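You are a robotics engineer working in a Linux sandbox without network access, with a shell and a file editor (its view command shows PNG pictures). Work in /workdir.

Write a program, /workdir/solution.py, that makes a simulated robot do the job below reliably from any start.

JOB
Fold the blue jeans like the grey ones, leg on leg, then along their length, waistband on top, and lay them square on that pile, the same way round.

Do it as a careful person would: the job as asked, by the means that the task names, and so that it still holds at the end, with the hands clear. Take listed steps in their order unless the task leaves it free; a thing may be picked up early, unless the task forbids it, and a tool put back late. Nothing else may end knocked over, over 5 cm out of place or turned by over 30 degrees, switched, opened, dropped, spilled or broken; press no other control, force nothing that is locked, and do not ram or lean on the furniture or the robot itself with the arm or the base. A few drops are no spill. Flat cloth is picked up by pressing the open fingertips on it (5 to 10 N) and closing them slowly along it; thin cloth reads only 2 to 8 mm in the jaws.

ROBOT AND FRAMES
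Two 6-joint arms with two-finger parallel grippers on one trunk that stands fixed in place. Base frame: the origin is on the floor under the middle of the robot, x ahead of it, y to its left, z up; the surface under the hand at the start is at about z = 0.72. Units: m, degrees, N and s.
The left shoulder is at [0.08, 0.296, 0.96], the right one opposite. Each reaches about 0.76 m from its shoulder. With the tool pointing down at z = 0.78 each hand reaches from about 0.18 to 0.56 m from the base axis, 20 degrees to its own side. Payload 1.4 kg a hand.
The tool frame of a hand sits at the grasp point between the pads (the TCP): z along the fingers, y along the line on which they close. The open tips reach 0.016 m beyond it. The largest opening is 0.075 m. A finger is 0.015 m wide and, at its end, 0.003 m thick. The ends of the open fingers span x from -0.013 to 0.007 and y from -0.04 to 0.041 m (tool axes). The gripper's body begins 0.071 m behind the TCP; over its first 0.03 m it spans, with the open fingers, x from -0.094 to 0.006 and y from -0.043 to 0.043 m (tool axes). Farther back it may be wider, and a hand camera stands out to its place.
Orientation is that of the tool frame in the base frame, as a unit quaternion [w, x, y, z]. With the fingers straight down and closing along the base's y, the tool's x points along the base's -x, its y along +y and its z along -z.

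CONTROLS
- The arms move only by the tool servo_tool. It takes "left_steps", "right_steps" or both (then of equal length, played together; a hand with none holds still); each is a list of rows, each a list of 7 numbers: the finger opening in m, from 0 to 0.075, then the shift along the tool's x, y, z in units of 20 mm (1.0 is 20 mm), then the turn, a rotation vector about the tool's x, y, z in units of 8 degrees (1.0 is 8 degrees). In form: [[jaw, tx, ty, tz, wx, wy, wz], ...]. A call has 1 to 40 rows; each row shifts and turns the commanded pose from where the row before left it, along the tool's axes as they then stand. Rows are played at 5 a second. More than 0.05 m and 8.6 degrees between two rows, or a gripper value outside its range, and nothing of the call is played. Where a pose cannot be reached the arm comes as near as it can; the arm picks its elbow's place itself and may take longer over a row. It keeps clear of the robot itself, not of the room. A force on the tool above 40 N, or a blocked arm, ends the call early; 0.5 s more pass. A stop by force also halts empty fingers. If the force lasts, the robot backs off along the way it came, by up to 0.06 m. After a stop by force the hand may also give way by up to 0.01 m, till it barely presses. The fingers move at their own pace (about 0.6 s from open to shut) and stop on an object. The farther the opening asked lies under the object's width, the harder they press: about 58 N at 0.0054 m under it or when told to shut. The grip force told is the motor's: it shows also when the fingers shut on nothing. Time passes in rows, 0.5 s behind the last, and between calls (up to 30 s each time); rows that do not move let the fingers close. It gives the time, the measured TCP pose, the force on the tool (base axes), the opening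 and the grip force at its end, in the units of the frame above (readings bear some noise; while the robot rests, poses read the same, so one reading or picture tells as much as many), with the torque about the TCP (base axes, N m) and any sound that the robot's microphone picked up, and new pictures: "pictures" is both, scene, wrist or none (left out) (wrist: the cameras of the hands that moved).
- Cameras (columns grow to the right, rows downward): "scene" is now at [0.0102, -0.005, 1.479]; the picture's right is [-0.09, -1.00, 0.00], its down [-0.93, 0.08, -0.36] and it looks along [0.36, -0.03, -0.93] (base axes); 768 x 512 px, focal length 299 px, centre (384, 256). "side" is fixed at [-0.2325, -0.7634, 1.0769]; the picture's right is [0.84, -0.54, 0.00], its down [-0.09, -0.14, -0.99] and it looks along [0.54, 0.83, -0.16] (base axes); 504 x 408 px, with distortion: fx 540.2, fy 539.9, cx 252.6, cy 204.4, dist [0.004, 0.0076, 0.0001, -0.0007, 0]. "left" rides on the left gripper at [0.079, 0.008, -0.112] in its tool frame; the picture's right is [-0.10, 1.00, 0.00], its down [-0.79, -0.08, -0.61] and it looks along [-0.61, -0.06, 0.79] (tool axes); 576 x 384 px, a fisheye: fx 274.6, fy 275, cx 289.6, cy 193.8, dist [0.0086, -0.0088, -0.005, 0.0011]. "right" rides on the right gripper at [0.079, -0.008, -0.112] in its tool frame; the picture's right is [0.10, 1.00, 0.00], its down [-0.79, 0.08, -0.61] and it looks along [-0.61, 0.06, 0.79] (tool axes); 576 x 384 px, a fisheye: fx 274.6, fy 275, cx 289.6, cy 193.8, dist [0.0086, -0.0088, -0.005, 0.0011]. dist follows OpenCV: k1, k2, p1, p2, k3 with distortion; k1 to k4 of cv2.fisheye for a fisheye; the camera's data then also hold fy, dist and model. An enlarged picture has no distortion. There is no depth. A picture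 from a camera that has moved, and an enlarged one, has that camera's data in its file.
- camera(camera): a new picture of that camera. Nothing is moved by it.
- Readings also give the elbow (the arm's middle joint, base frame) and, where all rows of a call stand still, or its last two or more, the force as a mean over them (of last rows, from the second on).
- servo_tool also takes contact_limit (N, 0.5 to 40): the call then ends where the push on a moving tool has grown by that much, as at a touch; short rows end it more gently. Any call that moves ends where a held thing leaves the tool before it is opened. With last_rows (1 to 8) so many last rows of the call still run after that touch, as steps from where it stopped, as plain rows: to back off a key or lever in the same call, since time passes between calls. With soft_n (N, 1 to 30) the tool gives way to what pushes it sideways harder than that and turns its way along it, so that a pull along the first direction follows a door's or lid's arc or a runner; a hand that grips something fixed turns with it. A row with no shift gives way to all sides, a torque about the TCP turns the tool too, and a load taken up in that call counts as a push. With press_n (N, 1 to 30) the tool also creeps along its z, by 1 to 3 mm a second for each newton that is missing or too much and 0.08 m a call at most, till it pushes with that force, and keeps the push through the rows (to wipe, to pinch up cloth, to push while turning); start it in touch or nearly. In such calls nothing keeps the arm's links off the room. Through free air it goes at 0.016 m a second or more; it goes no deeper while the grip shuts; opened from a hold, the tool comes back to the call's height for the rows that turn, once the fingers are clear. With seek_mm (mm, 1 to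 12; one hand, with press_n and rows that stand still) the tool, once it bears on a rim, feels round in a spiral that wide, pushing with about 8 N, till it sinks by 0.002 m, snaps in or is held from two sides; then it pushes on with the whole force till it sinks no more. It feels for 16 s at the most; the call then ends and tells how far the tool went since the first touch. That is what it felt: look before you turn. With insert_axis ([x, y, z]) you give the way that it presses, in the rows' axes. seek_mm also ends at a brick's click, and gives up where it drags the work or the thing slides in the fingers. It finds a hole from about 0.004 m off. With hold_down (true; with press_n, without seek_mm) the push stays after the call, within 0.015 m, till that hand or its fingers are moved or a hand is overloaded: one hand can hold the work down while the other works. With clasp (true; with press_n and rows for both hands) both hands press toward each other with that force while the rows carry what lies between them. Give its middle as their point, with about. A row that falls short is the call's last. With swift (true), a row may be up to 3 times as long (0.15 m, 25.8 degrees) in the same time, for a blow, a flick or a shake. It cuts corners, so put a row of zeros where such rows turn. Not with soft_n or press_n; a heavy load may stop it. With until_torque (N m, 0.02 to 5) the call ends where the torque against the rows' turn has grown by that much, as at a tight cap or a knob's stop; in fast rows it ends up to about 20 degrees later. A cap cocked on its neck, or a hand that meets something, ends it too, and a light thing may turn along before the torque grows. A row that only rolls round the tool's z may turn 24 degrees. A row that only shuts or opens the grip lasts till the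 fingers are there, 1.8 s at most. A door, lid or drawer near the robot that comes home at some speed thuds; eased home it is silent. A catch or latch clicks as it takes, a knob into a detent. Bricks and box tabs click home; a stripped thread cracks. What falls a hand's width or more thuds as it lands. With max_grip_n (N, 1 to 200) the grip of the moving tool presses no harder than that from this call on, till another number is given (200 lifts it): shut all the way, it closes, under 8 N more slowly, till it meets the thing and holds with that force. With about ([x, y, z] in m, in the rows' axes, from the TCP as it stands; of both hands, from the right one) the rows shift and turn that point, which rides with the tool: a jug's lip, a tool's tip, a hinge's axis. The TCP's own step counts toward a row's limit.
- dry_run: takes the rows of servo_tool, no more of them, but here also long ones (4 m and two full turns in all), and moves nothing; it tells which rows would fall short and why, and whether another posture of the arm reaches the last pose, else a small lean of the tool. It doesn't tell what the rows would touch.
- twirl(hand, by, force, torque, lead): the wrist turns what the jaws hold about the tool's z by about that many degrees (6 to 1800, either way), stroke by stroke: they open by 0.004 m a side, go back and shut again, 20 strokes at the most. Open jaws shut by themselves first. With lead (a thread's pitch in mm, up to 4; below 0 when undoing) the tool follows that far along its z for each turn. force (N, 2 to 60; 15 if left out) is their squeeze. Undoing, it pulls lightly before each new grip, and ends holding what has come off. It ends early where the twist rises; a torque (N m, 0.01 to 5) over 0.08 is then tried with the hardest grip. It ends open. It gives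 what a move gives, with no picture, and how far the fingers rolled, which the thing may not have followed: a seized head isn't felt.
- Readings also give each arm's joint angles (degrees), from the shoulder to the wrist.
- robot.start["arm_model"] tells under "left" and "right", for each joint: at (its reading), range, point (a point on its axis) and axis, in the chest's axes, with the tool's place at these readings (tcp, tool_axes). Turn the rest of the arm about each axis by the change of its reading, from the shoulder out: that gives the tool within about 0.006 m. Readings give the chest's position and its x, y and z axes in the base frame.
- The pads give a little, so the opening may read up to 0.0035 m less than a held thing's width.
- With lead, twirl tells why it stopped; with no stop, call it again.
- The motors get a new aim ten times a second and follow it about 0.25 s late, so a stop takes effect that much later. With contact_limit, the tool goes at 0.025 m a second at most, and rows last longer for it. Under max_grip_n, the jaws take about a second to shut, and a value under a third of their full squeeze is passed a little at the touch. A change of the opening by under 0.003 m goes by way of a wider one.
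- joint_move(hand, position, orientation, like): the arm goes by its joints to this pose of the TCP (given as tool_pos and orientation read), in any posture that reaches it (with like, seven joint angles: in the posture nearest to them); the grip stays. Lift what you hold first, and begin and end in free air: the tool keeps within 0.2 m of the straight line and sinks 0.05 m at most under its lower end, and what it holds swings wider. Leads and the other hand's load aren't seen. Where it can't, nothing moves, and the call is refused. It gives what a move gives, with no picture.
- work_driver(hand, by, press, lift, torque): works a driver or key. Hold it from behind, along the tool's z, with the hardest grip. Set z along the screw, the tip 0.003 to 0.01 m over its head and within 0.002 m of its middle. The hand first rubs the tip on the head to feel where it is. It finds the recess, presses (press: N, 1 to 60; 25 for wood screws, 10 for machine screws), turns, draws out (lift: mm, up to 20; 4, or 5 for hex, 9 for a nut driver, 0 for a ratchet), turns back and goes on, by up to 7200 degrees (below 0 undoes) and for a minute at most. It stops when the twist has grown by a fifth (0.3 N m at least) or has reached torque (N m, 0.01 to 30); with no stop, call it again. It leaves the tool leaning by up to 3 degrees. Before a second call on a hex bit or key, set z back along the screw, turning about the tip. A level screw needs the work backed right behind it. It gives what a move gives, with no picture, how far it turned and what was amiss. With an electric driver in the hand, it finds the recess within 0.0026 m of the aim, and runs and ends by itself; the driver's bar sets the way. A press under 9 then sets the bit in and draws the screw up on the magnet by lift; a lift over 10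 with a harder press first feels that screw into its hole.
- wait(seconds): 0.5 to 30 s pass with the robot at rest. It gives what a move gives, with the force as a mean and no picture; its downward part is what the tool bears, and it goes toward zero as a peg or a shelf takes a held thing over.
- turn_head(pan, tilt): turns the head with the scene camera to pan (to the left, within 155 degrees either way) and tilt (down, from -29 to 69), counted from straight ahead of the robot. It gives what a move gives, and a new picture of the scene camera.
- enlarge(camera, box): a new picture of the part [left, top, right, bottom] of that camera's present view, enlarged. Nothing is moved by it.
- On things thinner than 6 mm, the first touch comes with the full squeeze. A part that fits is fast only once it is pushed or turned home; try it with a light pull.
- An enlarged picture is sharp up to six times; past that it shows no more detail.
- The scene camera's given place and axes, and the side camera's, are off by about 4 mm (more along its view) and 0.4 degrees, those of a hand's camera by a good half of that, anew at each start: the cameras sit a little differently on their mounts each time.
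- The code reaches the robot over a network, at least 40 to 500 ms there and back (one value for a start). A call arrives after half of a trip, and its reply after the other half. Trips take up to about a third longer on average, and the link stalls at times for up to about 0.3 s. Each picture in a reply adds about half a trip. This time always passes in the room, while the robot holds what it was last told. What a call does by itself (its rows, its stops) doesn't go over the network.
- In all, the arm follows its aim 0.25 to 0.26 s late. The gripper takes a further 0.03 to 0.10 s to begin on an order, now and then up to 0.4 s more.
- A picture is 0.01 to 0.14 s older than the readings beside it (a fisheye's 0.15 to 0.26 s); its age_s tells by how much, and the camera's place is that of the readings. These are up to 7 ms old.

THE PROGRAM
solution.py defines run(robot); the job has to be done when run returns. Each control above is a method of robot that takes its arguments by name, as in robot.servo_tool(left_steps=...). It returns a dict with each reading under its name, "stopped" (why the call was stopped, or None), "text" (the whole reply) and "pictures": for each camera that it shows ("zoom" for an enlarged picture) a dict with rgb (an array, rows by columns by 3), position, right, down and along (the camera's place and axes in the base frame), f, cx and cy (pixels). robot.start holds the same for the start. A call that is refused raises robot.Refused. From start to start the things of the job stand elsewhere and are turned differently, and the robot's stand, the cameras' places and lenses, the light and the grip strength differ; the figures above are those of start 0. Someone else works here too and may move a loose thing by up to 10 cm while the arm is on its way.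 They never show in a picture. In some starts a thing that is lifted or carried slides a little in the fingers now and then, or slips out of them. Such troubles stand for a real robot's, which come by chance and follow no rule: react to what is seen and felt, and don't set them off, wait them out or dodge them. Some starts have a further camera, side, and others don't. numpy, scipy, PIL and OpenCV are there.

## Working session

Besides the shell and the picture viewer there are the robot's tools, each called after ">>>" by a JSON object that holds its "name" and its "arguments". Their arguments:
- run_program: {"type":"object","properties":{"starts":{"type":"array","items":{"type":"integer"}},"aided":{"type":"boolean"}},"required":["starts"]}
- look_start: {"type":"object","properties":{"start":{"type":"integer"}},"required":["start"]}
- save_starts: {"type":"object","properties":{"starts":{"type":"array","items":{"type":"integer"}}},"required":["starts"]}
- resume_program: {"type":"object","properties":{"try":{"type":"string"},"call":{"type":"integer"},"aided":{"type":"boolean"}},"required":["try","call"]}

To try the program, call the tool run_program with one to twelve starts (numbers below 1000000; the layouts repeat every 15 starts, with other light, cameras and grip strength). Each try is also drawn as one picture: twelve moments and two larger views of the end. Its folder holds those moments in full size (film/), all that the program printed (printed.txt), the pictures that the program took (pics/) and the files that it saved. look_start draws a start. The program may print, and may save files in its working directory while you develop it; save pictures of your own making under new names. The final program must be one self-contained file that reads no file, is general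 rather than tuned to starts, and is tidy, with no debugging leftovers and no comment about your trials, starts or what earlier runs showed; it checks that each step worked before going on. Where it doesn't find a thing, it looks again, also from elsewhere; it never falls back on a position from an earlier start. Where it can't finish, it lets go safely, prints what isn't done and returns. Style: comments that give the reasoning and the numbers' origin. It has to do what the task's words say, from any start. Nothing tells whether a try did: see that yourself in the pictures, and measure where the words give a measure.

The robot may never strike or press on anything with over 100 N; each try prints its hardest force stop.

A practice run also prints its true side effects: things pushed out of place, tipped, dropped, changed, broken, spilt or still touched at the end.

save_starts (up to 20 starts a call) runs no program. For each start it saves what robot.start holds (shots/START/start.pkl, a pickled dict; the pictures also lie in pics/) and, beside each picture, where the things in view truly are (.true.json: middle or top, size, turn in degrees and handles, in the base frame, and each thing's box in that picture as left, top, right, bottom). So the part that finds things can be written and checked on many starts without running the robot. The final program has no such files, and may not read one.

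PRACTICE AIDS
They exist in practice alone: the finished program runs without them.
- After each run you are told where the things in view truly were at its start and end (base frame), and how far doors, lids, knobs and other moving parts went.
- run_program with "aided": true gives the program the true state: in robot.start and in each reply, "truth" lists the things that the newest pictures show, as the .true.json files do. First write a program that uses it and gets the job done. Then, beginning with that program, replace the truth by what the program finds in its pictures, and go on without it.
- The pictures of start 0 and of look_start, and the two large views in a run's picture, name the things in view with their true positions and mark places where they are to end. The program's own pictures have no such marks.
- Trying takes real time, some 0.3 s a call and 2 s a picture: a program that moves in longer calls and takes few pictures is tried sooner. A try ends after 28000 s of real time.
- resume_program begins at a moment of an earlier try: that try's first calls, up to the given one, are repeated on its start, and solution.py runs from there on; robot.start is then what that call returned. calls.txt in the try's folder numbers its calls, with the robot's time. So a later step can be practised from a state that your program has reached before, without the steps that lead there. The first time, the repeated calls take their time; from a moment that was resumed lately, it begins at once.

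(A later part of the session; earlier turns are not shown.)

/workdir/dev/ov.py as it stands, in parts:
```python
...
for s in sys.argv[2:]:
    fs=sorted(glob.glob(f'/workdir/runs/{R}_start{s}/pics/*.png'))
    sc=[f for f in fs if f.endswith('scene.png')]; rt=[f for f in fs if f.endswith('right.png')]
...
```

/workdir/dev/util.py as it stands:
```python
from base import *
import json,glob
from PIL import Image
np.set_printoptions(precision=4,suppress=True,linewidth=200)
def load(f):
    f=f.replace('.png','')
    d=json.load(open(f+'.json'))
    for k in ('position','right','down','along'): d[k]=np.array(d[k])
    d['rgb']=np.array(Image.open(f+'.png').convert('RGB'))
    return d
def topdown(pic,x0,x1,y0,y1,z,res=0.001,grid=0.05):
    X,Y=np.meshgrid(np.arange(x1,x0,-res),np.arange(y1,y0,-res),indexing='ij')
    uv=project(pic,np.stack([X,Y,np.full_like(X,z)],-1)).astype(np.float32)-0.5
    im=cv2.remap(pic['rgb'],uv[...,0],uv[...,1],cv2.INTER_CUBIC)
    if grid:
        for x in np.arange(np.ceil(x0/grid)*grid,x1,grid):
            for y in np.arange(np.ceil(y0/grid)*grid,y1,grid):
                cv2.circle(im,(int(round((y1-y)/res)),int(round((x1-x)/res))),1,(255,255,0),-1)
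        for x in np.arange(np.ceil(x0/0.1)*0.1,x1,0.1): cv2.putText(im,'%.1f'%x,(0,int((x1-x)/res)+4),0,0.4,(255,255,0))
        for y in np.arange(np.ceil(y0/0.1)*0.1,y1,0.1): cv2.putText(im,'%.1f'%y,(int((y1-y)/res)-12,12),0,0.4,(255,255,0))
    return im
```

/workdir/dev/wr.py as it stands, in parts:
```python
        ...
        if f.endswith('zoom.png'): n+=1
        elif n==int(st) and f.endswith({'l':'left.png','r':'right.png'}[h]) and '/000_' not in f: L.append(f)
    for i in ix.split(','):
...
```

View /workdir/pics/m.png

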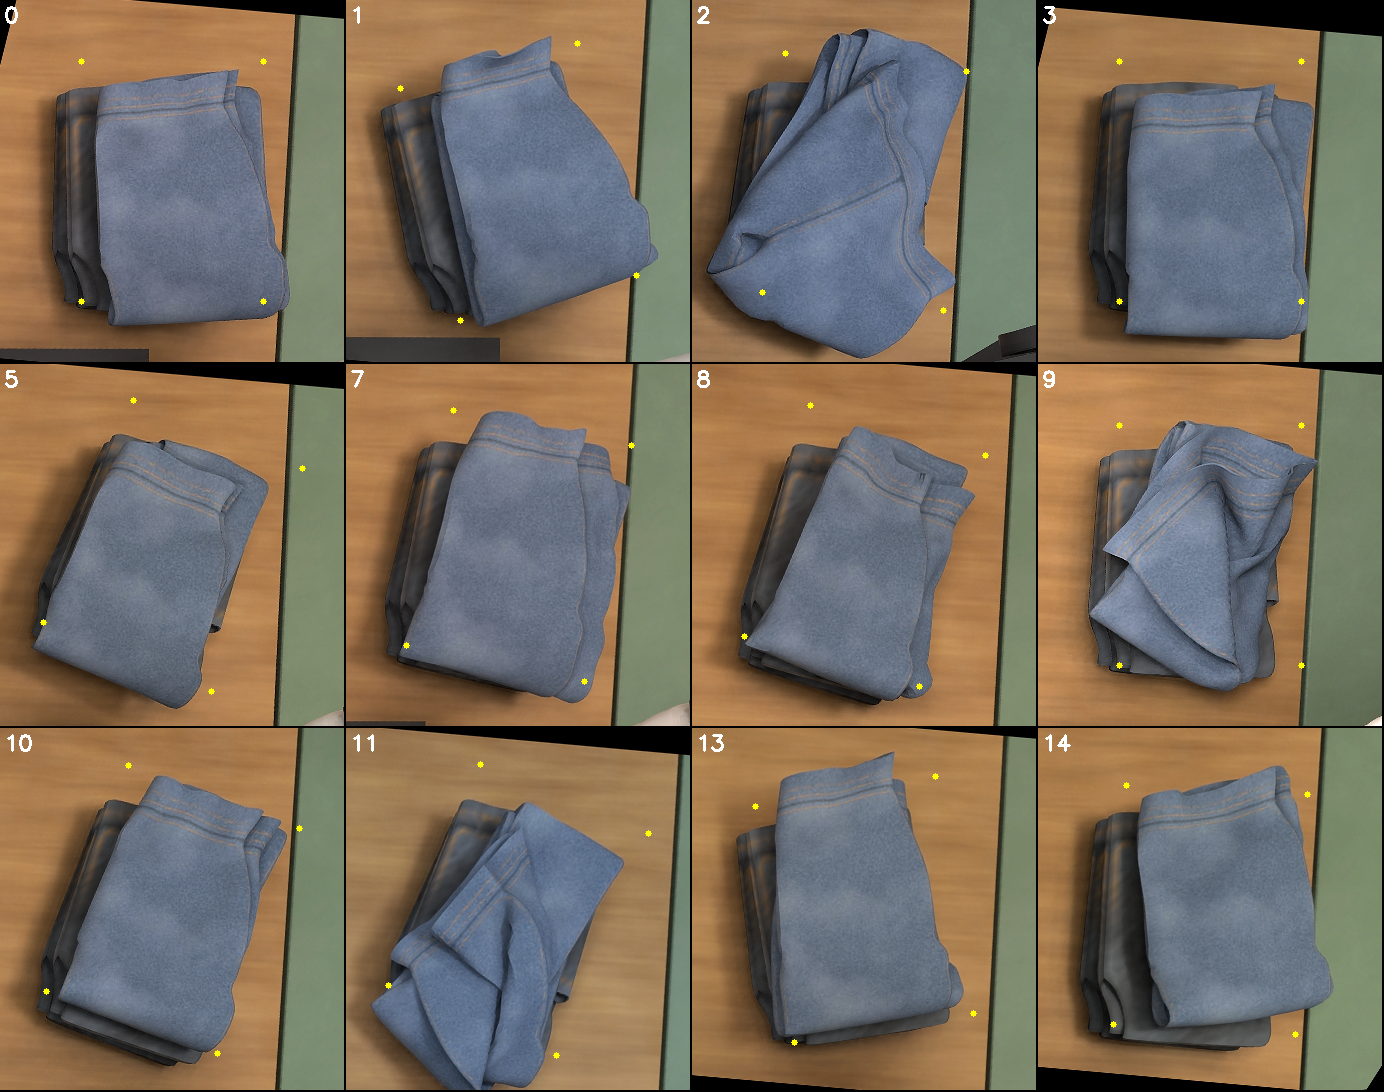

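View /workdir/start0/pics/000_scene.png

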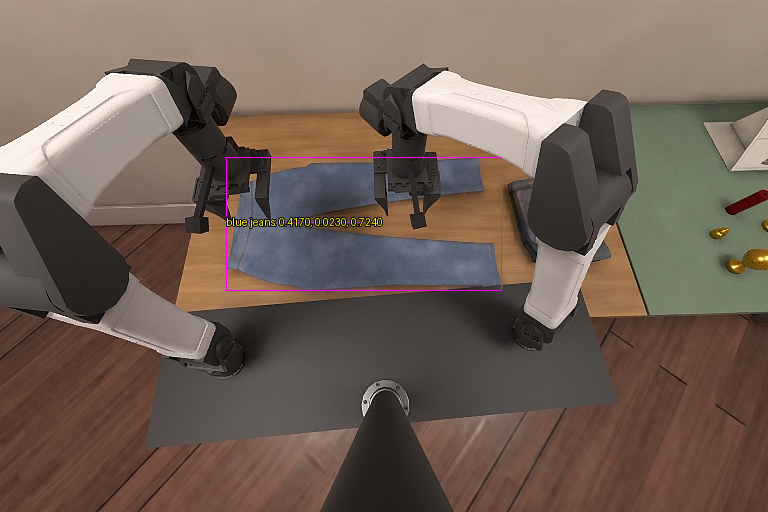

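```bash
cd /workdir/dev; cat > wg.py <<'E'
# wg.py run starts : left wrist pictures of the waist scoop (before, after) and at the landing, with the scene at the landing
import sys,glob,re
from PIL import Image,ImageDraw
R=sys.argv[1]; rows=[]
for s in sys.argv[2:]:
    fs=sorted(glob.glob(f'/workdir/runs/{R}_start{s}/pics/*.png'))
    both=[f for f in fs if f.endswith('left.png') and f.replace('left','scene') in fs and '/000_' not in f]
    land=both[0]; L=[f for f in fs if f.endswith('left.png') and f<land][-2:]
    ims=[Image.open(f).convert('RGB').crop((90,10,490,300)).point(lambda v:min(255,int(v*1.3))) for f in L+[land]]
    ims.append(Image.open(land.replace('left','scene')).convert('RGB').crop((150,80,550,370)))
    row=Image.new('RGB',(1600,290))
    for i,im in enumerate(ims): row.paste(im,(400*i,0))
    ImageDraw.Draw(row).text((4,4),s,fill='yellow'); rows.append(row)
W=Image.new('RGB',(1600,290*len(rows)))
for i,r in enumerate(rows): W.paste(r,(0,290*i))
W.save('/workdir/pics/m.png')
E
python3 wg.py 027 2 9 11 0 3
```

```text
(no output)
```

View /workdir/pics/m.png

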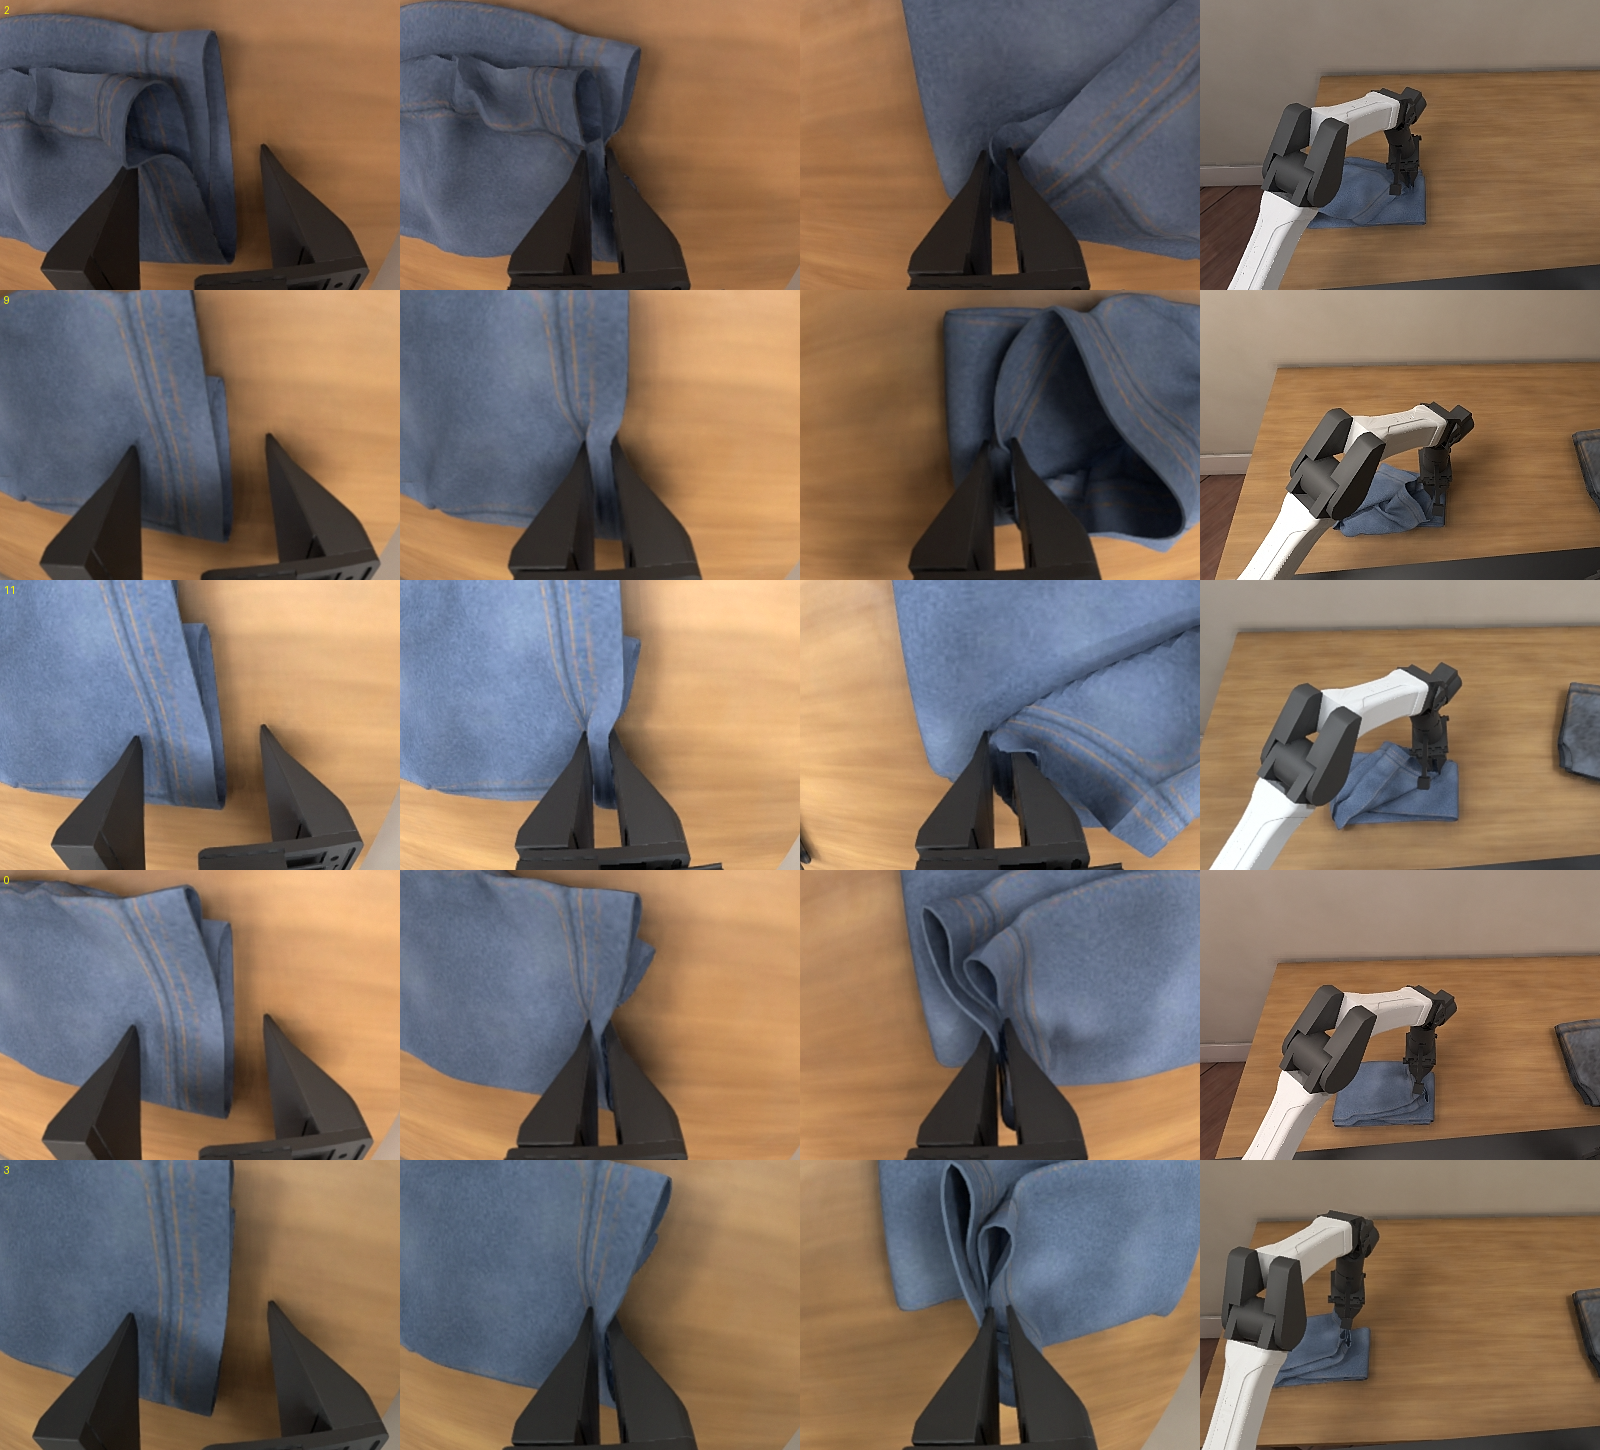

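```bash
cd /workdir/dev; python3 wg.py 027 1 13 5 7 8; cp ../pics/m.png ../pics/a.png; python3 grid.py 027 0 3 0.0016; for k in 0 1 2 3 5 7 8 9 10 11 13 14; do echo $k $(grep -B3 "^  gap" ../runs/027_start$k/log.txt | grep -v flap| cut -c1-100); done
```

```text
0 settle l [0.0025] F [0.5 1.6 7.4] tq 0.14 trim 0.0 err [-2. 2. -4.] lean 13 w ['left'] [0.0062] [4.2] [0.0062] [14.3] gap 0.084
1 settle l [-0.0075] F [-1.3 1.3 5.8] tq 0.09 trim 0.0 err [-4. 1. -4.] lean 13 settle l [0.0005] F [-1.4 2. 5.4] tq 0.11 trim 0.2 err [-5. -1. -3.] lean 13 w ['left'] [0.0085] [4.6] [0.0084] [51.] gap 0.089
2 settle l [-0.0005] F [-1.5 0. 8.5] tq 0.24 trim 0.0 err [-4. 0. -4.] lean 13 w ['left'] [0.0108] [6.4] [0.0107] [53.5] gap 0.089
3 settle l [-0.0065] F [0.4 0.4 6.5] tq 0.13 trim 0.0 err [-3. 0. -6.] lean 13 settle l [-0.0005] F [0.5 0.2 5.4] tq 0.08 trim 0.0 err [-3. 0. -5.] lean 13 w ['left'] [0.0064] [2.9] [0.0063] [10.9] gap 0.102
5 settle l [0.0005] F [0.3 0.4 5.2] tq 0.09 trim 0.0 err [-4. 0. -5.] lean 18 w ['left'] [0.0076] [7.7] [0.0063] [7.] gap 0.065
7 settle l [0.005] F [1.2 0.6 6.8] tq 0.15 trim 0.0 err [-6. -2. -3.] lean 13 settle l [0.0005] F [0.2 0.4 6.2] tq 0.15 trim 0.0 err [-5. -0. -3.] lean 13 w ['left'] [0.0059] [9.3] [0.0052] [52.2] gap 0.092
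8 settle l [0.005] F [-2.4 -2.7 7. ] tq 0.20 trim 0.0 err [-2. -1. -6.] lean 13 settle l [0.0005] F [ 0.8 -0.6 6.5] tq 0.14 trim 0.0 err [-3. -0. -5.] lean 13 w ['left'] [0.0074] [4.7] [0.0061] [5.8] gap 0.054
9 settle l [-0.009] F [-0.5 0.4 8. ] tq 0.13 trim 0.0 err [-6. -1. -2.] lean 13 settle l [-0.0015] F [-1.9 1.3 6.9] tq 0.13 trim 0.0 err [-4. -1. -2.] lean 13 w ['left'] [0.012] [5.3] [0.0116] [52.1] gap 0.095
10 settle l [0.0005] F [0.6 0.4 7.4] tq 0.15 trim 0.0 err [-3. 0. -4.] lean 13 w ['left'] [0.0053] [3.9] [0.0053] [57.] gap 0.135
11 settle l [-0.0155] F [-2.7 -0.9 7.2] tq 0.19 trim 0.0 err [-2. -2. -4.] lean 13 settle l [-0.004] F [1.2 0.9 7.4] tq 0.14 trim 0.0 err [-2. -1. -4.] lean 13 w ['left'] [0.0116] [4.] [0.0115] [56.2] gap 0.033
13 settle l [-0.011] F [-0.1 0.6 8. ] tq 0.22 trim 0.0 err [-3. 0. -2.] lean 13 settle l [0.] F [-1.3 1.2 8.6] tq 0.19 trim 0.0 err [-5. -1. -1.] lean 13 w ['left'] [0.0103] [5.7] [0.0091] [44.4] gap 0.080
14 settle l [-0.014] F [-0.7 0. 7.3] tq 0.16 trim 0.0 err [-3. -1. -3.] lean 13 settle l [-0.0025] F [-0.2 0.4 7.1] tq 0.19 trim 0.0 err [-3. -1. -3.] lean 13 w ['left'] [0.0059] [10.8] [0.0052] [54.] gap 0.092
```

View /workdir/pics/a.png

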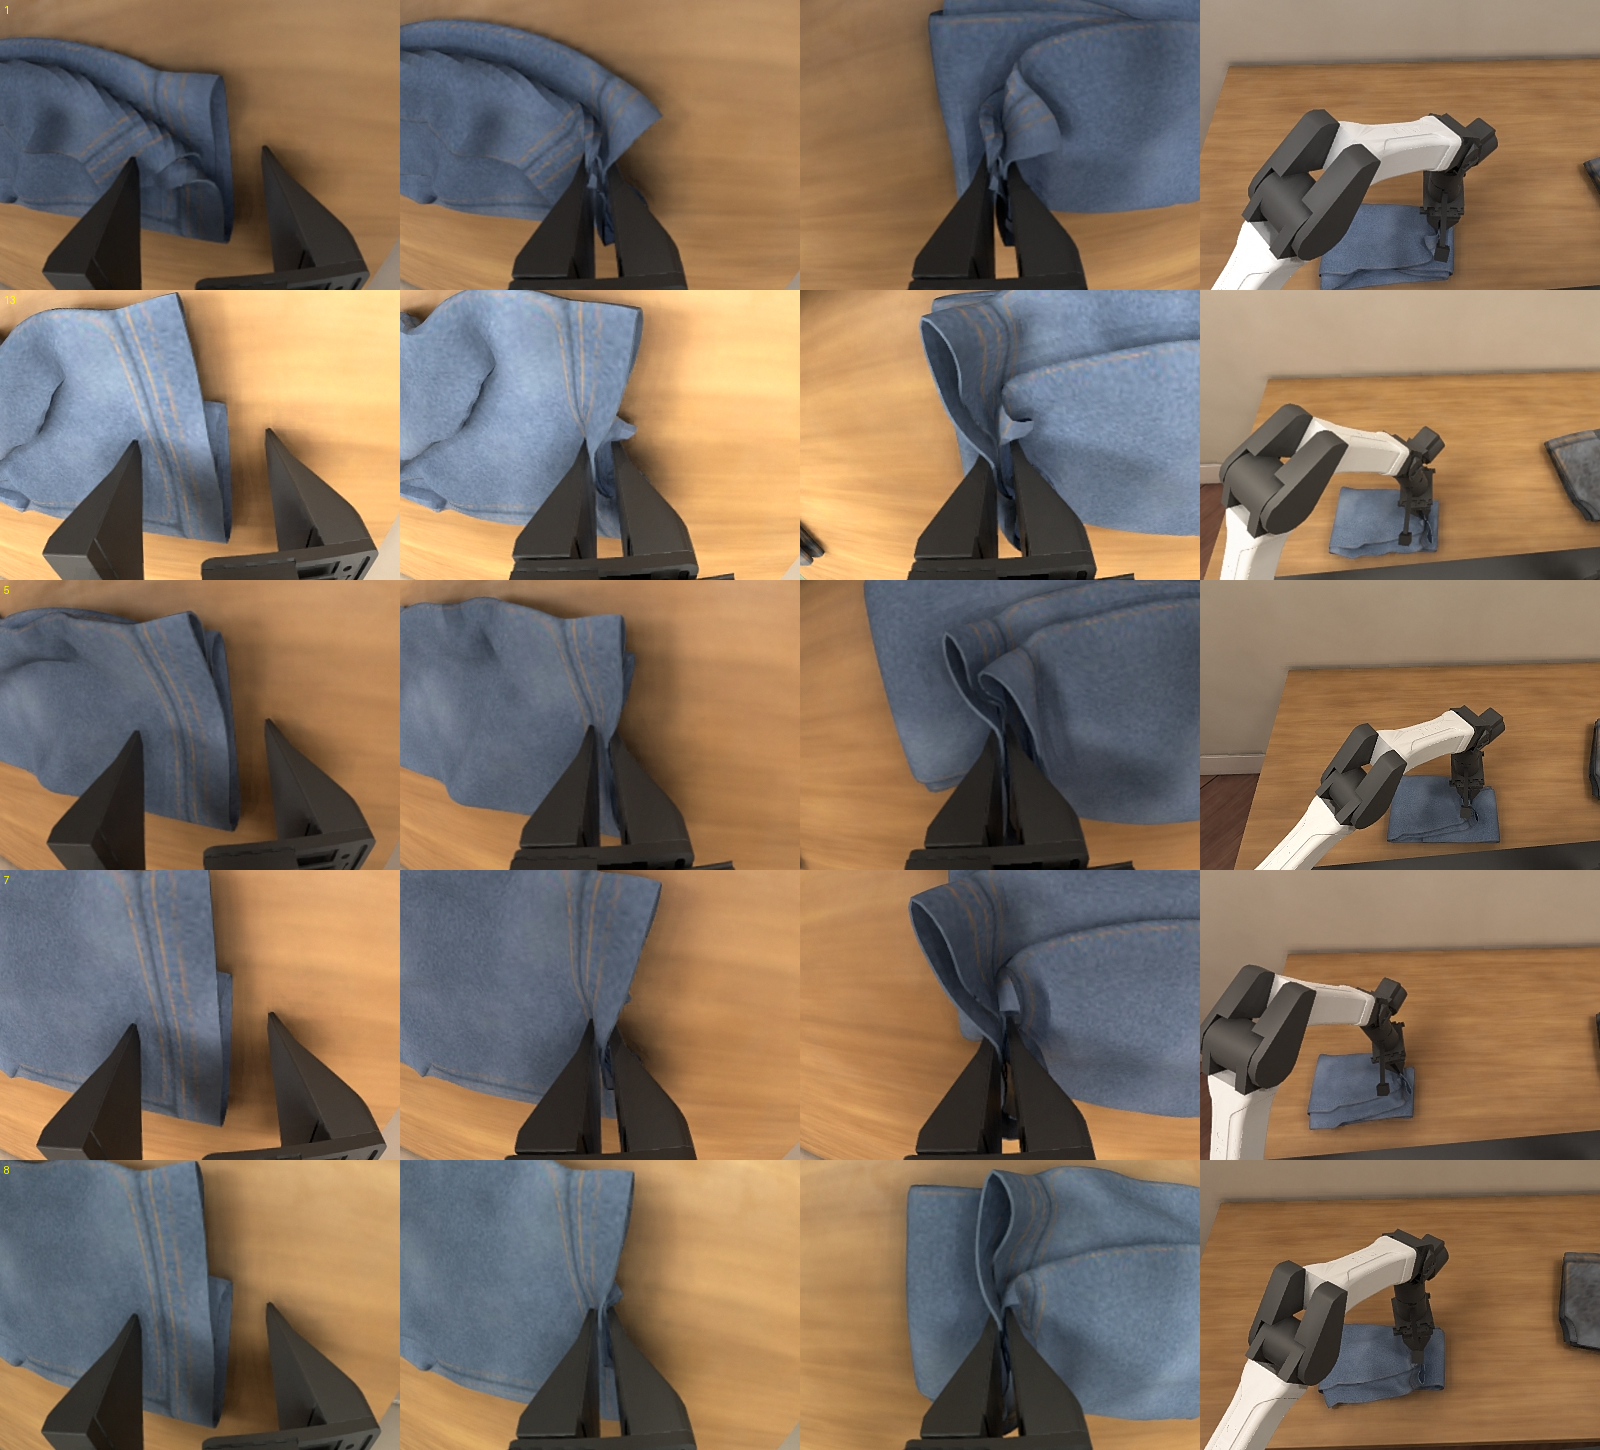

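View /workdir/pics/m.png

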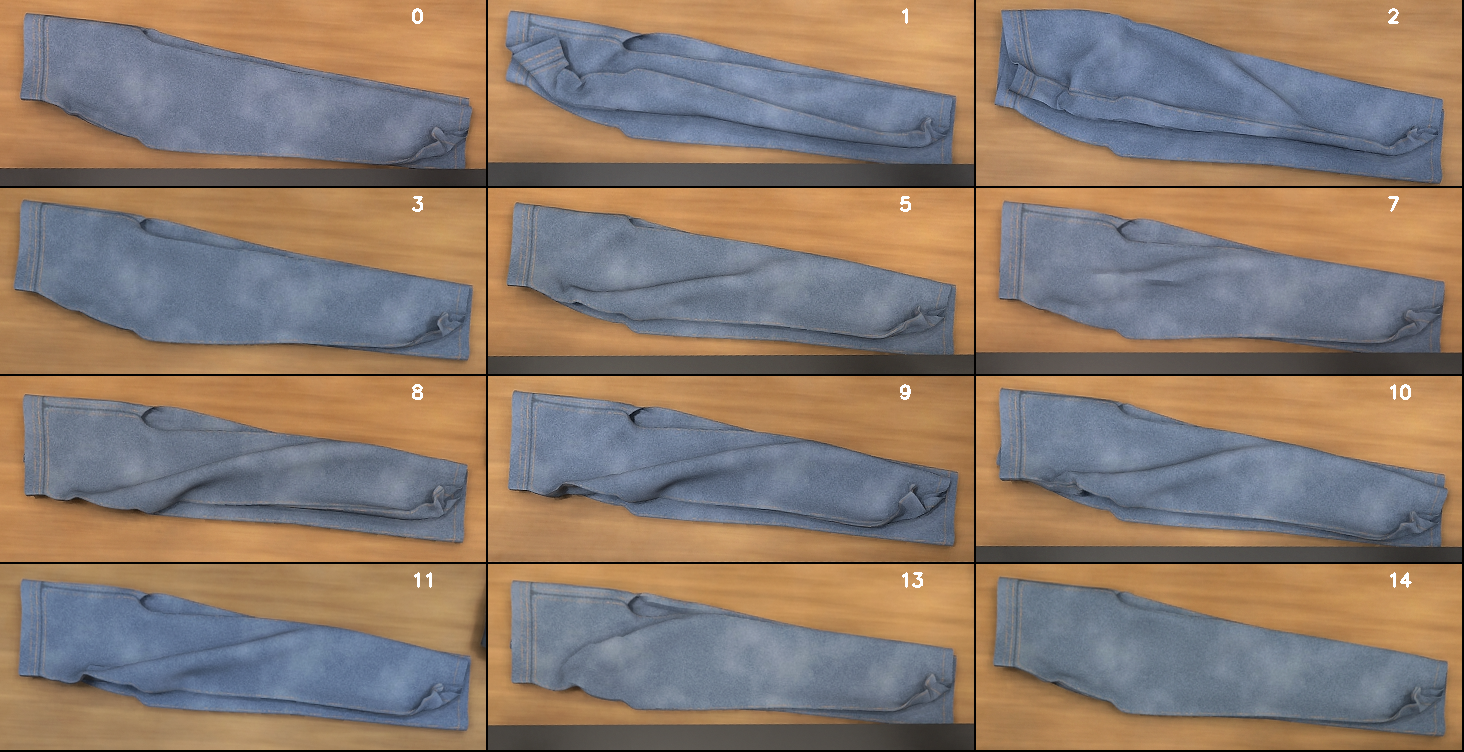

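```bash
cd /workdir/dev; for i in 3 4 5 6 7 8 9 10 11 12; do echo "=== exp$i"; cat exp$i.py | cut -c1-230; done; ls ../runs | sed 's/_start/ /' | awk '{a[$1]=a[$1]" "$2} END{for(k in a) print k,a[k]}' | sort
```

```text
=== exp3
def run(robot):
    g=Rig(robot)
    g.scene=robot.turn_head(pan=0,tilt=62)['pictures']['scene']
    O=P(0.476,0.492,0); a=np.radians(-92.7); S=P(np.cos(a),np.sin(a),0); T=P(-S[1],S[0],0)
    J=lambda s,t,z:O+s*S+t*T+P(0,0,TABLE+z)
    RL=tool_axes(0,25,0); RR=tool_axes(0,25,0)
    sl,tl,sr,tr=0.09,0.145,0.67,0.185
    g.go(left=(J(sl,tl,0.05),RL),right=(J(sr,tr,0.05),RR),jaw=0.06)
    g.go(left=(J(sl,tl,0.03),RL),right=(J(sr,tr,0.03),RR),step=0.01)
    g.still(HANDS,[0.06]*12,tag='press',press_n=7,pictures='wrist')
    g.still(HANDS,list(np.linspace(0.055,0,12))+[0,0],tag='close',press_n=7,pictures='wrist')
    g.go(left=(J(sl,tl,0.06),RL),right=(J(sr,tr,0.06),RR),step=0.01,opts=dict(pictures='wrist'))
    g.zoom(0.2,0.7,-0.3,0.55)
    L=[];R=[]
    for th in np.linspace(30,175,12):
        c,s=np.cos(np.radians(th)),np.sin(np.radians(th))
        Rm=tool_axes(0,25-45*(th-30)/145,0)
        L.append((J(sl,tl*c,0.02+0.9*tl*s),Rm)); R.append((J(sr,tr*c,0.02+0.75*tr*s),Rm))
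    g.go(left=L[:6],right=R[:6],step=0.015,opts=dict(pictures='wrist'))
    g.zoom(0.2,0.7,-0.3,0.55)
    g.go(left=L[6:],right=R[6:],step=0.015,opts=dict(pictures='wrist'))
    g.zoom(0.2,0.7,-0.3,0.55)
    g.still(HANDS,[0.02,0.04,0.05,0.05],tag='open')
    g.go(**{h:(g.cmd[h][0]+P(0.02,0,0.1),tool_axes()) for h in HANDS},step=0.02)
    g.park()
    g.zoom(0.2,0.7,-0.3,0.55)
=== exp4
import pickle
def run(robot):
    g=Rig(robot)
    g.report=lambda *a:None
    arms={h:Arm(robot.start,h) for h in HANDS}
    rng=np.random.default_rng(1)
    log=[]
    prev=dict(g.cmd)
    for i in range(36):
        t={}
        for h,s in zip(HANDS,(1,-1)):
            while True:
                if i%3==0: c=(P(rng.uniform(0.3,0.66),s*rng.uniform(0.17,0.5),rng.uniform(0.85,0.92)),tool_axes(rng.uniform(-60,60),rng.uniform(-10,35),0))
                else: c=(g.cmd[h][0]+rng.uniform(-0.03,0.03,3)*[1,1,0.7],g.cmd[h][1])
                if all(arms[h].ik(*blend(g.cmd[h],c,u),margin=8)[1]<5e-4 for u in (0.25,0.5,0.75,1)): break
            t[h]=c
        prev=dict(g.cmd)
        r=g.go(**t,step=0.03,opts=dict(pictures='wrist') if i%6==0 else {})
        log.append((prev,dict(g.cmd),{k:v for k,v in r.items() if k!='pictures'}))
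        if i%6==0:
            r=robot.wait(seconds=1.0)
            log.append((prev,dict(g.cmd),{k:v for k,v in r.items() if k!='pictures'}))
    pickle.dump((robot.start['arm_model'],log),open('log.pkl','wb'))
=== exp5
def run(robot):
    g=Rig(robot)
    g.scene=robot.turn_head(pan=0,tilt=62)['pictures']['scene']
    O=P(0.474,0.490,0); a=np.radians(-92.9); S=P(np.cos(a),np.sin(a),0); T=P(-S[1],S[0],0)
    J=lambda s,t,z:O+s*S+t*T+P(0,0,TABLE+z)
    RL=tool_axes(0,25,0); RR=tool_axes(0,25,0)
    sl,tl,sr,tr=0.09,0.145,0.675,0.185
    g.go(left=(J(sl,tl,0.05),RL),right=(J(sr,tr,0.05),RR),jaw=0.05)
    g.go(left=(J(sl,tl,0.003),RL),right=(J(sr,tr,0.003),RR),step=0.01)
    g.still(HANDS,[0.05]*3,[2,4,4],tag='press')
    g.still(HANDS,[0.05]*3,[6,7,7],tag='press',pictures='wrist')
    g.still(HANDS,list(np.linspace(0.045,0,8))+[0,0],tag='close',pictures='wrist')
    g.go(left=(J(sl,tl-0.01,0.05),RL),right=(J(sr,tr-0.01,0.05),RR),step=0.01,opts=dict(pictures='wrist'))
    L=[];R=[]
    ts=[(0.12,0.10),(0.05,0.12),(-0.02,0.115),(-0.07,0.10),(-0.12,0.075),(-0.16,0.045),(-0.185,0.015)]
    ths=[45,70,92,110,130,152,172]
    for k,(th,(t,z)) in enumerate(zip(ths,ts)):
        c,s=np.cos(np.radians(th)),np.sin(np.radians(th))
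        Rm=tool_axes(0,25-40*(k+1)/7,0)
        L.append((J(sl,tl*c,0.005+0.9*tl*s),Rm)); R.append((J(sr,t,z),Rm))
    g.go(left=L[:3],right=R[:3],step=0.02,opts=dict(pictures='wrist'))
    g.zoom(0.2,0.7,-0.3,0.55)
    g.go(left=L[3:],right=R[3:],step=0.02,opts=dict(pictures='wrist'))
    g.zoom(0.2,0.7,-0.3,0.55)
    g.still(HANDS,[0.02,0.04,0.05,0.05],tag='open')
    g.go(**{h:(g.hand[h].aim[0]+P(0.02,0,0.1),tool_axes()) for h in HANDS},step=0.02)
    g.park()
    g.zoom(0.2,0.7,-0.3,0.55)
=== exp6
def run(robot):
    g=Rig(robot)
    g.scene=robot.turn_head(pan=0,tilt=62)['pictures']['scene']
    O=P(0.474,0.490,0); a=np.radians(-92.9); S=P(np.cos(a),np.sin(a),0); T=P(-S[1],S[0],0)
    J=lambda s,t,z:O+s*S+t*T+P(0,0,TABLE+z)
    RL=tool_axes(8,25,8); RR=tool_axes(0,25,0)
    sl,tl,sr,tr=0.14,0.174,0.685,0.195
    g.go(left=(J(sl,tl,0.05),RL),right=(J(sr,tr,0.05),RR),jaw=0.035)
    g.go(left=(J(sl,tl,0.003),RL),right=(J(sr,tr,0.003),RR),step=0.01)
    g.still(HANDS,[0.035]*3,[2,4,4],tag='press',pictures='wrist')
    g.still(HANDS,[0.02,0.008,0],tag='close',pictures='wrist')
    sl+=0.008; sr-=0.008
    g.go(left=(J(sl,tl-0.01,0.05),RL),right=(J(sr,tr-0.01,0.05),RR),step=0.015)
    L=[];R=[]
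    ts=[(0.12,0.115),(0.05,0.135),(-0.02,0.13),(-0.08,0.11),(-0.13,0.08),(-0.17,0.045),(-0.2,0.012)]
    ths=[45,70,92,110,130,152,174]
    for k,(th,(t,z)) in enumerate(zip(ths,ts)):
        c,s=np.cos(np.radians(th)),np.sin(np.radians(th))
        u=(k+1)/7
        L.append((J(sl,tl*c,0.005+0.88*tl*s),tool_axes(8-16*u,25-10*u,0))); R.append((J(sr,t,z),tool_axes(0,25-25*u,0)))
    g.go(left=L[:3],right=R[:3],step=0.025,opts=dict(pictures='wrist'))
    g.zoom(0.2,0.7,-0.3,0.55)
    g.go(left=L[3:],right=R[3:],step=0.025,opts=dict(pictures='wrist'))
    g.zoom(0.2,0.7,-0.3,0.55)
    g.still(HANDS,[0.03],tag='open')
    g.go(**{h:(g.hand[h].aim[0]+P(0.0,0,0.08),tool_axes()) for h in HANDS},step=0.02)
    g.park()
    g.zoom(0.2,0.7,-0.3,0.55)
=== exp7
def run(robot):
    g=Rig(robot)
    g.scene=robot.turn_head(pan=0,tilt=62)['pictures']['scene']
    c=[t for t in robot.start['truth'] if t['name']=='blue jeans'][0]['centre']
    O=P(c[0]+0.018,c[1]+0.361,0); a=np.radians(-93.2); S=P(np.cos(a),np.sin(a),0); T=P(-S[1],S[0],0)
    J=lambda s,t,z:O+s*S+t*T+P(0,0,TABLE+z)
    R=tool_axes(0,25,0)
    tests=[(0.035,4,0.004,0.007),(0.05,4,0.004,0.007),(0.05,8,0.004,0.007),(0.05,8,0.05,0.007),(0.07,6,0.004,0.004),(0.03,8,0.004,0.010)]
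    for k,(w,F,sp,inset) in enumerate(tests):
        s={'left':0.23+0.06*(k%3),'right':0.67-0.06*(k%3)}
        t={h:0.19 for h in HANDS}
        r=g.go(**{h:(J(s[h],t[h],0.015),R) for h in HANDS},jaw=w,tag='',rest=1,opts=dict(pictures='wrist'))
        for h in HANDS:
            p=g.tip(h)[0]; p[2]=TABLE+0.005
            t[h]=(p-O)@T+edge_ahead(r['pictures'][h],p,T)-inset
        g.go(**{h:[(J(s[h],t[h],0.012),R),(J(s[h],t[h],0.003),R)] for h in HANDS},step=0.01,tag='')
        r=g.still(HANDS,[w]*3,[F/2,F,F],tag='',pictures='wrist')
        e={h:edge_ahead(r['pictures'][h],g.tip(h)[0],T) for h in HANDS}; f={h:r[h+'_force'][2] for h in HANDS}; t0=r['time']
        r=g.close(HANDS,sp,tag=''); w1={h:r[h+'_gripper_width'] for h in HANDS}; t1=r['time']
        r=g.go(**{h:(J(s[h],t[h],0.04),R) for h in HANDS},step=0.015,tag='',opts=dict(pictures='wrist'))
        for h in HANDS: print(k,(w,F,sp,inset),h,'inset %.4f Fz %.1f dt %.1f'%(e[h],f[h],t1-t0),w1[h],r[h+'_gripper_width'])
        g.go(**{h:(J(s[h],t[h],0.01),R) for h in HANDS},step=0.015,tag='')
        g.go(**{h:(J(s[h],t[h],0.03),R) for h in HANDS},step=0.007,jaw=0.04,tag='')
=== exp8
def run(robot):
    g=Rig(robot)
    V={286.1:(0.03,0.025,0,-25,1),357.5:(0.06,0.025,0,-25,1),298.8:(0.09,0.03,0,-25,1),288.6:(0.06,0.05,0,-10,1),359.3:(0.03,0.05,25,-20,1),319.7:(0.06,0.03,25,-20,0)}
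    sl,slack,yawr,leanr,back=V[robot.start['pictures']['scene']['f']]
    print(sl,slack,yawr,leanr,back)
    g.scene=robot.turn_head(pan=0,tilt=62)['pictures']['scene']
    c=[t for t in robot.start['truth'] if t['name']=='blue jeans'][0]['centre']
    O=P(c[0]+0.020,c[1]+0.361,0); a=np.radians(-93.4); S=P(np.cos(a),np.sin(a),0); T=P(-S[1],S[0],0)
    J=lambda s,t,z:O+s*S+t*T+P(0,0,TABLE+z)
    edge=lambda s:np.interp(s,[0.03,0.08,0.12,0.16,0.18,0.22,0.45,0.7],[0.139,0.163,0.177,0.185,0.187,0.2,0.194,0.202])
    yl=np.degrees(np.arctan2(edge(sl+0.02)-edge(sl-0.02),0.04))-3
    Rr={'left':tool_axes(yl,28,yl),'right':tool_axes(-3,28,-3)}
    out={'left':P(np.cos(np.radians(yl)),np.sin(np.radians(yl)),0),'right':T}
    s={'left':sl,'right':0.682}; inset=0.004
    at={h:J(s[h],edge(s[h])-inset,0.003) for h in HANDS}
    up=lambda z:P(0,0,z)
    g.go(**{h:(at[h]+up(0.04),Rr[h]) for h in HANDS},jaw=0.05,tag='')
    for k in range(3):
        g.go(**{h:[(at[h]+up(0.015),Rr[h]),(at[h],Rr[h])] for h in HANDS},step=0.012,tag='')
        r=g.still(HANDS,[0.05]*3,[3,5,5],tag='',pictures='wrist')
        e={h:edge_ahead(r['pictures'][h],g.tip(h)[0],out[h]) for h in HANDS}
        print('edge',np.round(list(e.values()),4),[r[h+'_force'][2] for h in HANDS])
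        if k==2 or max(abs(v-inset) for v in e.values())<0.003: break
        g.go(**{h:(at[h]+up(0.015),Rr[h]) for h in HANDS},step=0.012,tag='')
        for h in HANDS: at[h]=at[h]+out[h]*(e[h]-inset)
    r=g.close(HANDS,0.006,tag='');print('w',r['left_gripper_width'],r['right_gripper_width'])
    tl=edge(sl)-inset; sl0=sl; sr0=0.682
    SL=lambda u:sl0+(0.006+slack*0.3)*(1-back*max(0,(u-0.7)/0.3)); SR=lambda u:sr0-(0.018+slack*0.7)*(1-0.7*back*max(0,(u-0.7)/0.3))
    L=[(J(SL(0),tl-0.02,0.05),Rr['left'])];R=[(J(SR(0),0.175,0.06),Rr['right'])]
    ts=[(0.12,0.115),(0.05,0.135),(-0.02,0.125),(-0.07,0.105),(-0.115,0.075),(-0.15,0.045),(-0.178,0.014)]
    ths=[45,70,92,110,130,152,174]
    for k,(th,(t,z)) in enumerate(zip(ths,ts)):
        c,s=np.cos(np.radians(th)),np.sin(np.radians(th))
        u=(k+1)/7
        rl=tl-0.012-0.012*u
        L.append((J(SL(u),rl*c,0.003+0.95*rl*s),tool_axes(yl-2*yl*u,28-18*u,0))); R.append((J(SR(u),t,z),tool_axes(yawr*u,28+(leanr-28)*u,0)))
    g.go(left=L[:4],right=R[:4],tag='',step=0.025)
    g.zoom(0.2,0.7,-0.3,0.55)
    g.go(left=L[4:],right=R[4:],tag='',step=0.025,opts=dict(pictures='wrist'))
    g.close(HANDS,0.01,0.03,tag='')
    g.go(**{h:(g.hand[h].aim[0]+P(0.0,0,0.06),g.hand[h].aim[1]) for h in HANDS},step=0.02,tag='')
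    g.park()
    g.zoom(0.2,0.7,-0.3,0.55)
=== exp9
def run(robot):
    g=Rig(robot)
    g.park()
    g.scene=robot.turn_head(pan=-5,tilt=60)['pictures']['scene']
    g.zoom(0.17,0.8,-0.6,0.6)
    g.zoom(0.17,0.75,-0.9,-0.2)
    print([ (t['name'],t['centre'],t.get('turn'),t.get('size')) for t in robot.start.get('truth',[])])
=== exp10
def run(robot):
    g=Rig(robot)
    f=robot.start['pictures']['scene']['f']
    V=dict(sl=0.065,yl=1,inset=0.010,press=4,sa=0.05,hang=1,depth=0.055,roll=0,follow=1,force=6,f2=1,r2=0)
    V.update({299.4:dict(hang=0),286.1:dict(sl=0.08,hang=0,roll=20,follow=0.5,f2=0),391.1:dict(sl=0.05,inset=0.014,roll=20,r2=15),393.7:dict(sa=0.09,yl=0,follow=0,f2=0.5),315.2:dict(sl=0.08,press=0,roll=30,depth=0.04,r2=15,f2=0.5)
    robot.turn_head(pan=-5,tilt=60)
    v=look(g); sh=flat_shape(v.blue); pile=pile_of(v)
    print('legs'); fold_legs(g,sh,V)
    v=look(g); sh=strip_shape(v.blue,sh.head)
    if V['hang']:
        print('hang'); rehang(g,sh,V)
        v=look(g); sh=strip_shape(v.blue,sh.head)
    print('hems',round(sh.length,3),round(sh.head,1))
    t=sh.across(sh.s1-0.03).mean()
    fold_end(g,'right',sh,end_grip(g,'right',sh,sh.along(t)[1],t,1,0.035,0.06,V['r2'],V['f2']),2*0.19-0.05,25)
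    v=look(g); sh=strip_shape(v.blue,sh.head,0.42)
    print('waist',round(sh.length,3),round(sh.head,1))
    t=sh.across(sh.s0+0.025).mean()
    fold_end(g,'left',sh,end_grip(g,'left',sh,sh.along(t)[0],t,-1,0.035,0.06,V['r2'],V['f2']),sh.length-0.04,20)
    v=look(g); sh=Shape(v.blue,sh.head)
    print('carry',round(sh.length,3),round(np.ptp(sh.t),3))
    carry(g,sh,pile,V)
    look(g)
=== exp11
def run(robot):
    g=resumed(robot)
    g.scene=robot.camera(camera='scene')['pictures']['scene']; v=View(g.scene); sh=strip_shape(v.blue,-93)
    yaw=sh.head+90
    g.unpark(['left'])
    for s,z,f in ((0.23,0.008,1.5),(0.38,0.008,1.5)):
        tn=sh.across(sh.s0+s)[0]
        a=sh.at(sh.s0+s,tn+0.062,z); b=sh.at(sh.s0+s,tn-0.005,z)
        R=reach(g,'left',b,tool_axes(yaw),0)
        g.go(left=[(a+up(0.05),R),(a+up(0.02),R)],jaw=0.05,tag='')
        g.go(left=(a,R),step=0.005,tag='down',rest=2,opts=dict(pictures='wrist'))
        n=7
        g.play({'left':[(a+(b-a)*(k+1)/n,R) for k in range(n)]},None,{'left':[up(-f)]*n},tag='swept',pictures='wrist')
        g.go(left=(b+up(0.05),R),tag='')
    look(g)
=== exp12
KEY={299.4:0,389.9:1,339.0:3,286.1:4,315.2:5,391.1:6,321.4:7,393.7:8,315.8:9,352.1:10,369.4:11,383.8:12,311.7:13,368.5:14}
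def run(robot):
    g=Rig(robot)
    k=KEY[round(robot.start['pictures']['scene']['f'],1)]
    V=dict(sl=0.085,inset=0.005,insr=0.003,jaw=0.05,dl=0.03,dr=0.02,lean=-10,yend=1,slack=0,endslack=0.008,z=0.012,press=0,nudge=0,open=0.05)
    V.update({0:{},1:dict(nudge=0.03),3:dict(press=4),4:dict(lean=20),5:dict(z=0.03),6:dict(sl=0.105),8:dict(lean=25,sl=0.1),9:dict(slack=0.02,endslack=0.03),10:dict(nudge=0.03,open=0.02),11:dict(press=4,open=0.075,sl=0.1),12:dict
    robot.turn_head(pan=-5,tilt=60)
    v=look(g,False); sh=flat_shape(v.blue)
    fold_legs(g,sh,V)
    look(g)
002  11
003  4
004  4
005  4
006  4 6 8
007  4
008  4
009  4 6
011  19 34 4 49 64 79
012  19 34 4 49 64 79
013  0 1 10 11 12 13 14 2 3 5 7 9
014  0 3 4 5 6 8
015  4
016  0 1 10 11 12 13 3 4 5 6 8 9
017  0 1 10 11 12 13 3 4 5 6 8 9
018  0 1 10 11 12 13 3 4 5 6 8 9
019  0
020  0 1 11 13 14 2 3 4 5 7 8 9
021  0
022  0 1 10 11 12 13 14 3 4 5 6 9
023  0 1 10 11 13 14 3 4 5 6 8 9
024  0 1 11 13 14 2 3 4 5 7 8 9
025  0 1 11 13 14 2 3 4 5 7 8 9
026  0 1 10 11 13 14 3 4 5 7 8 9
027  0 1 10 11 13 14 2 3 5 7 8 9
```

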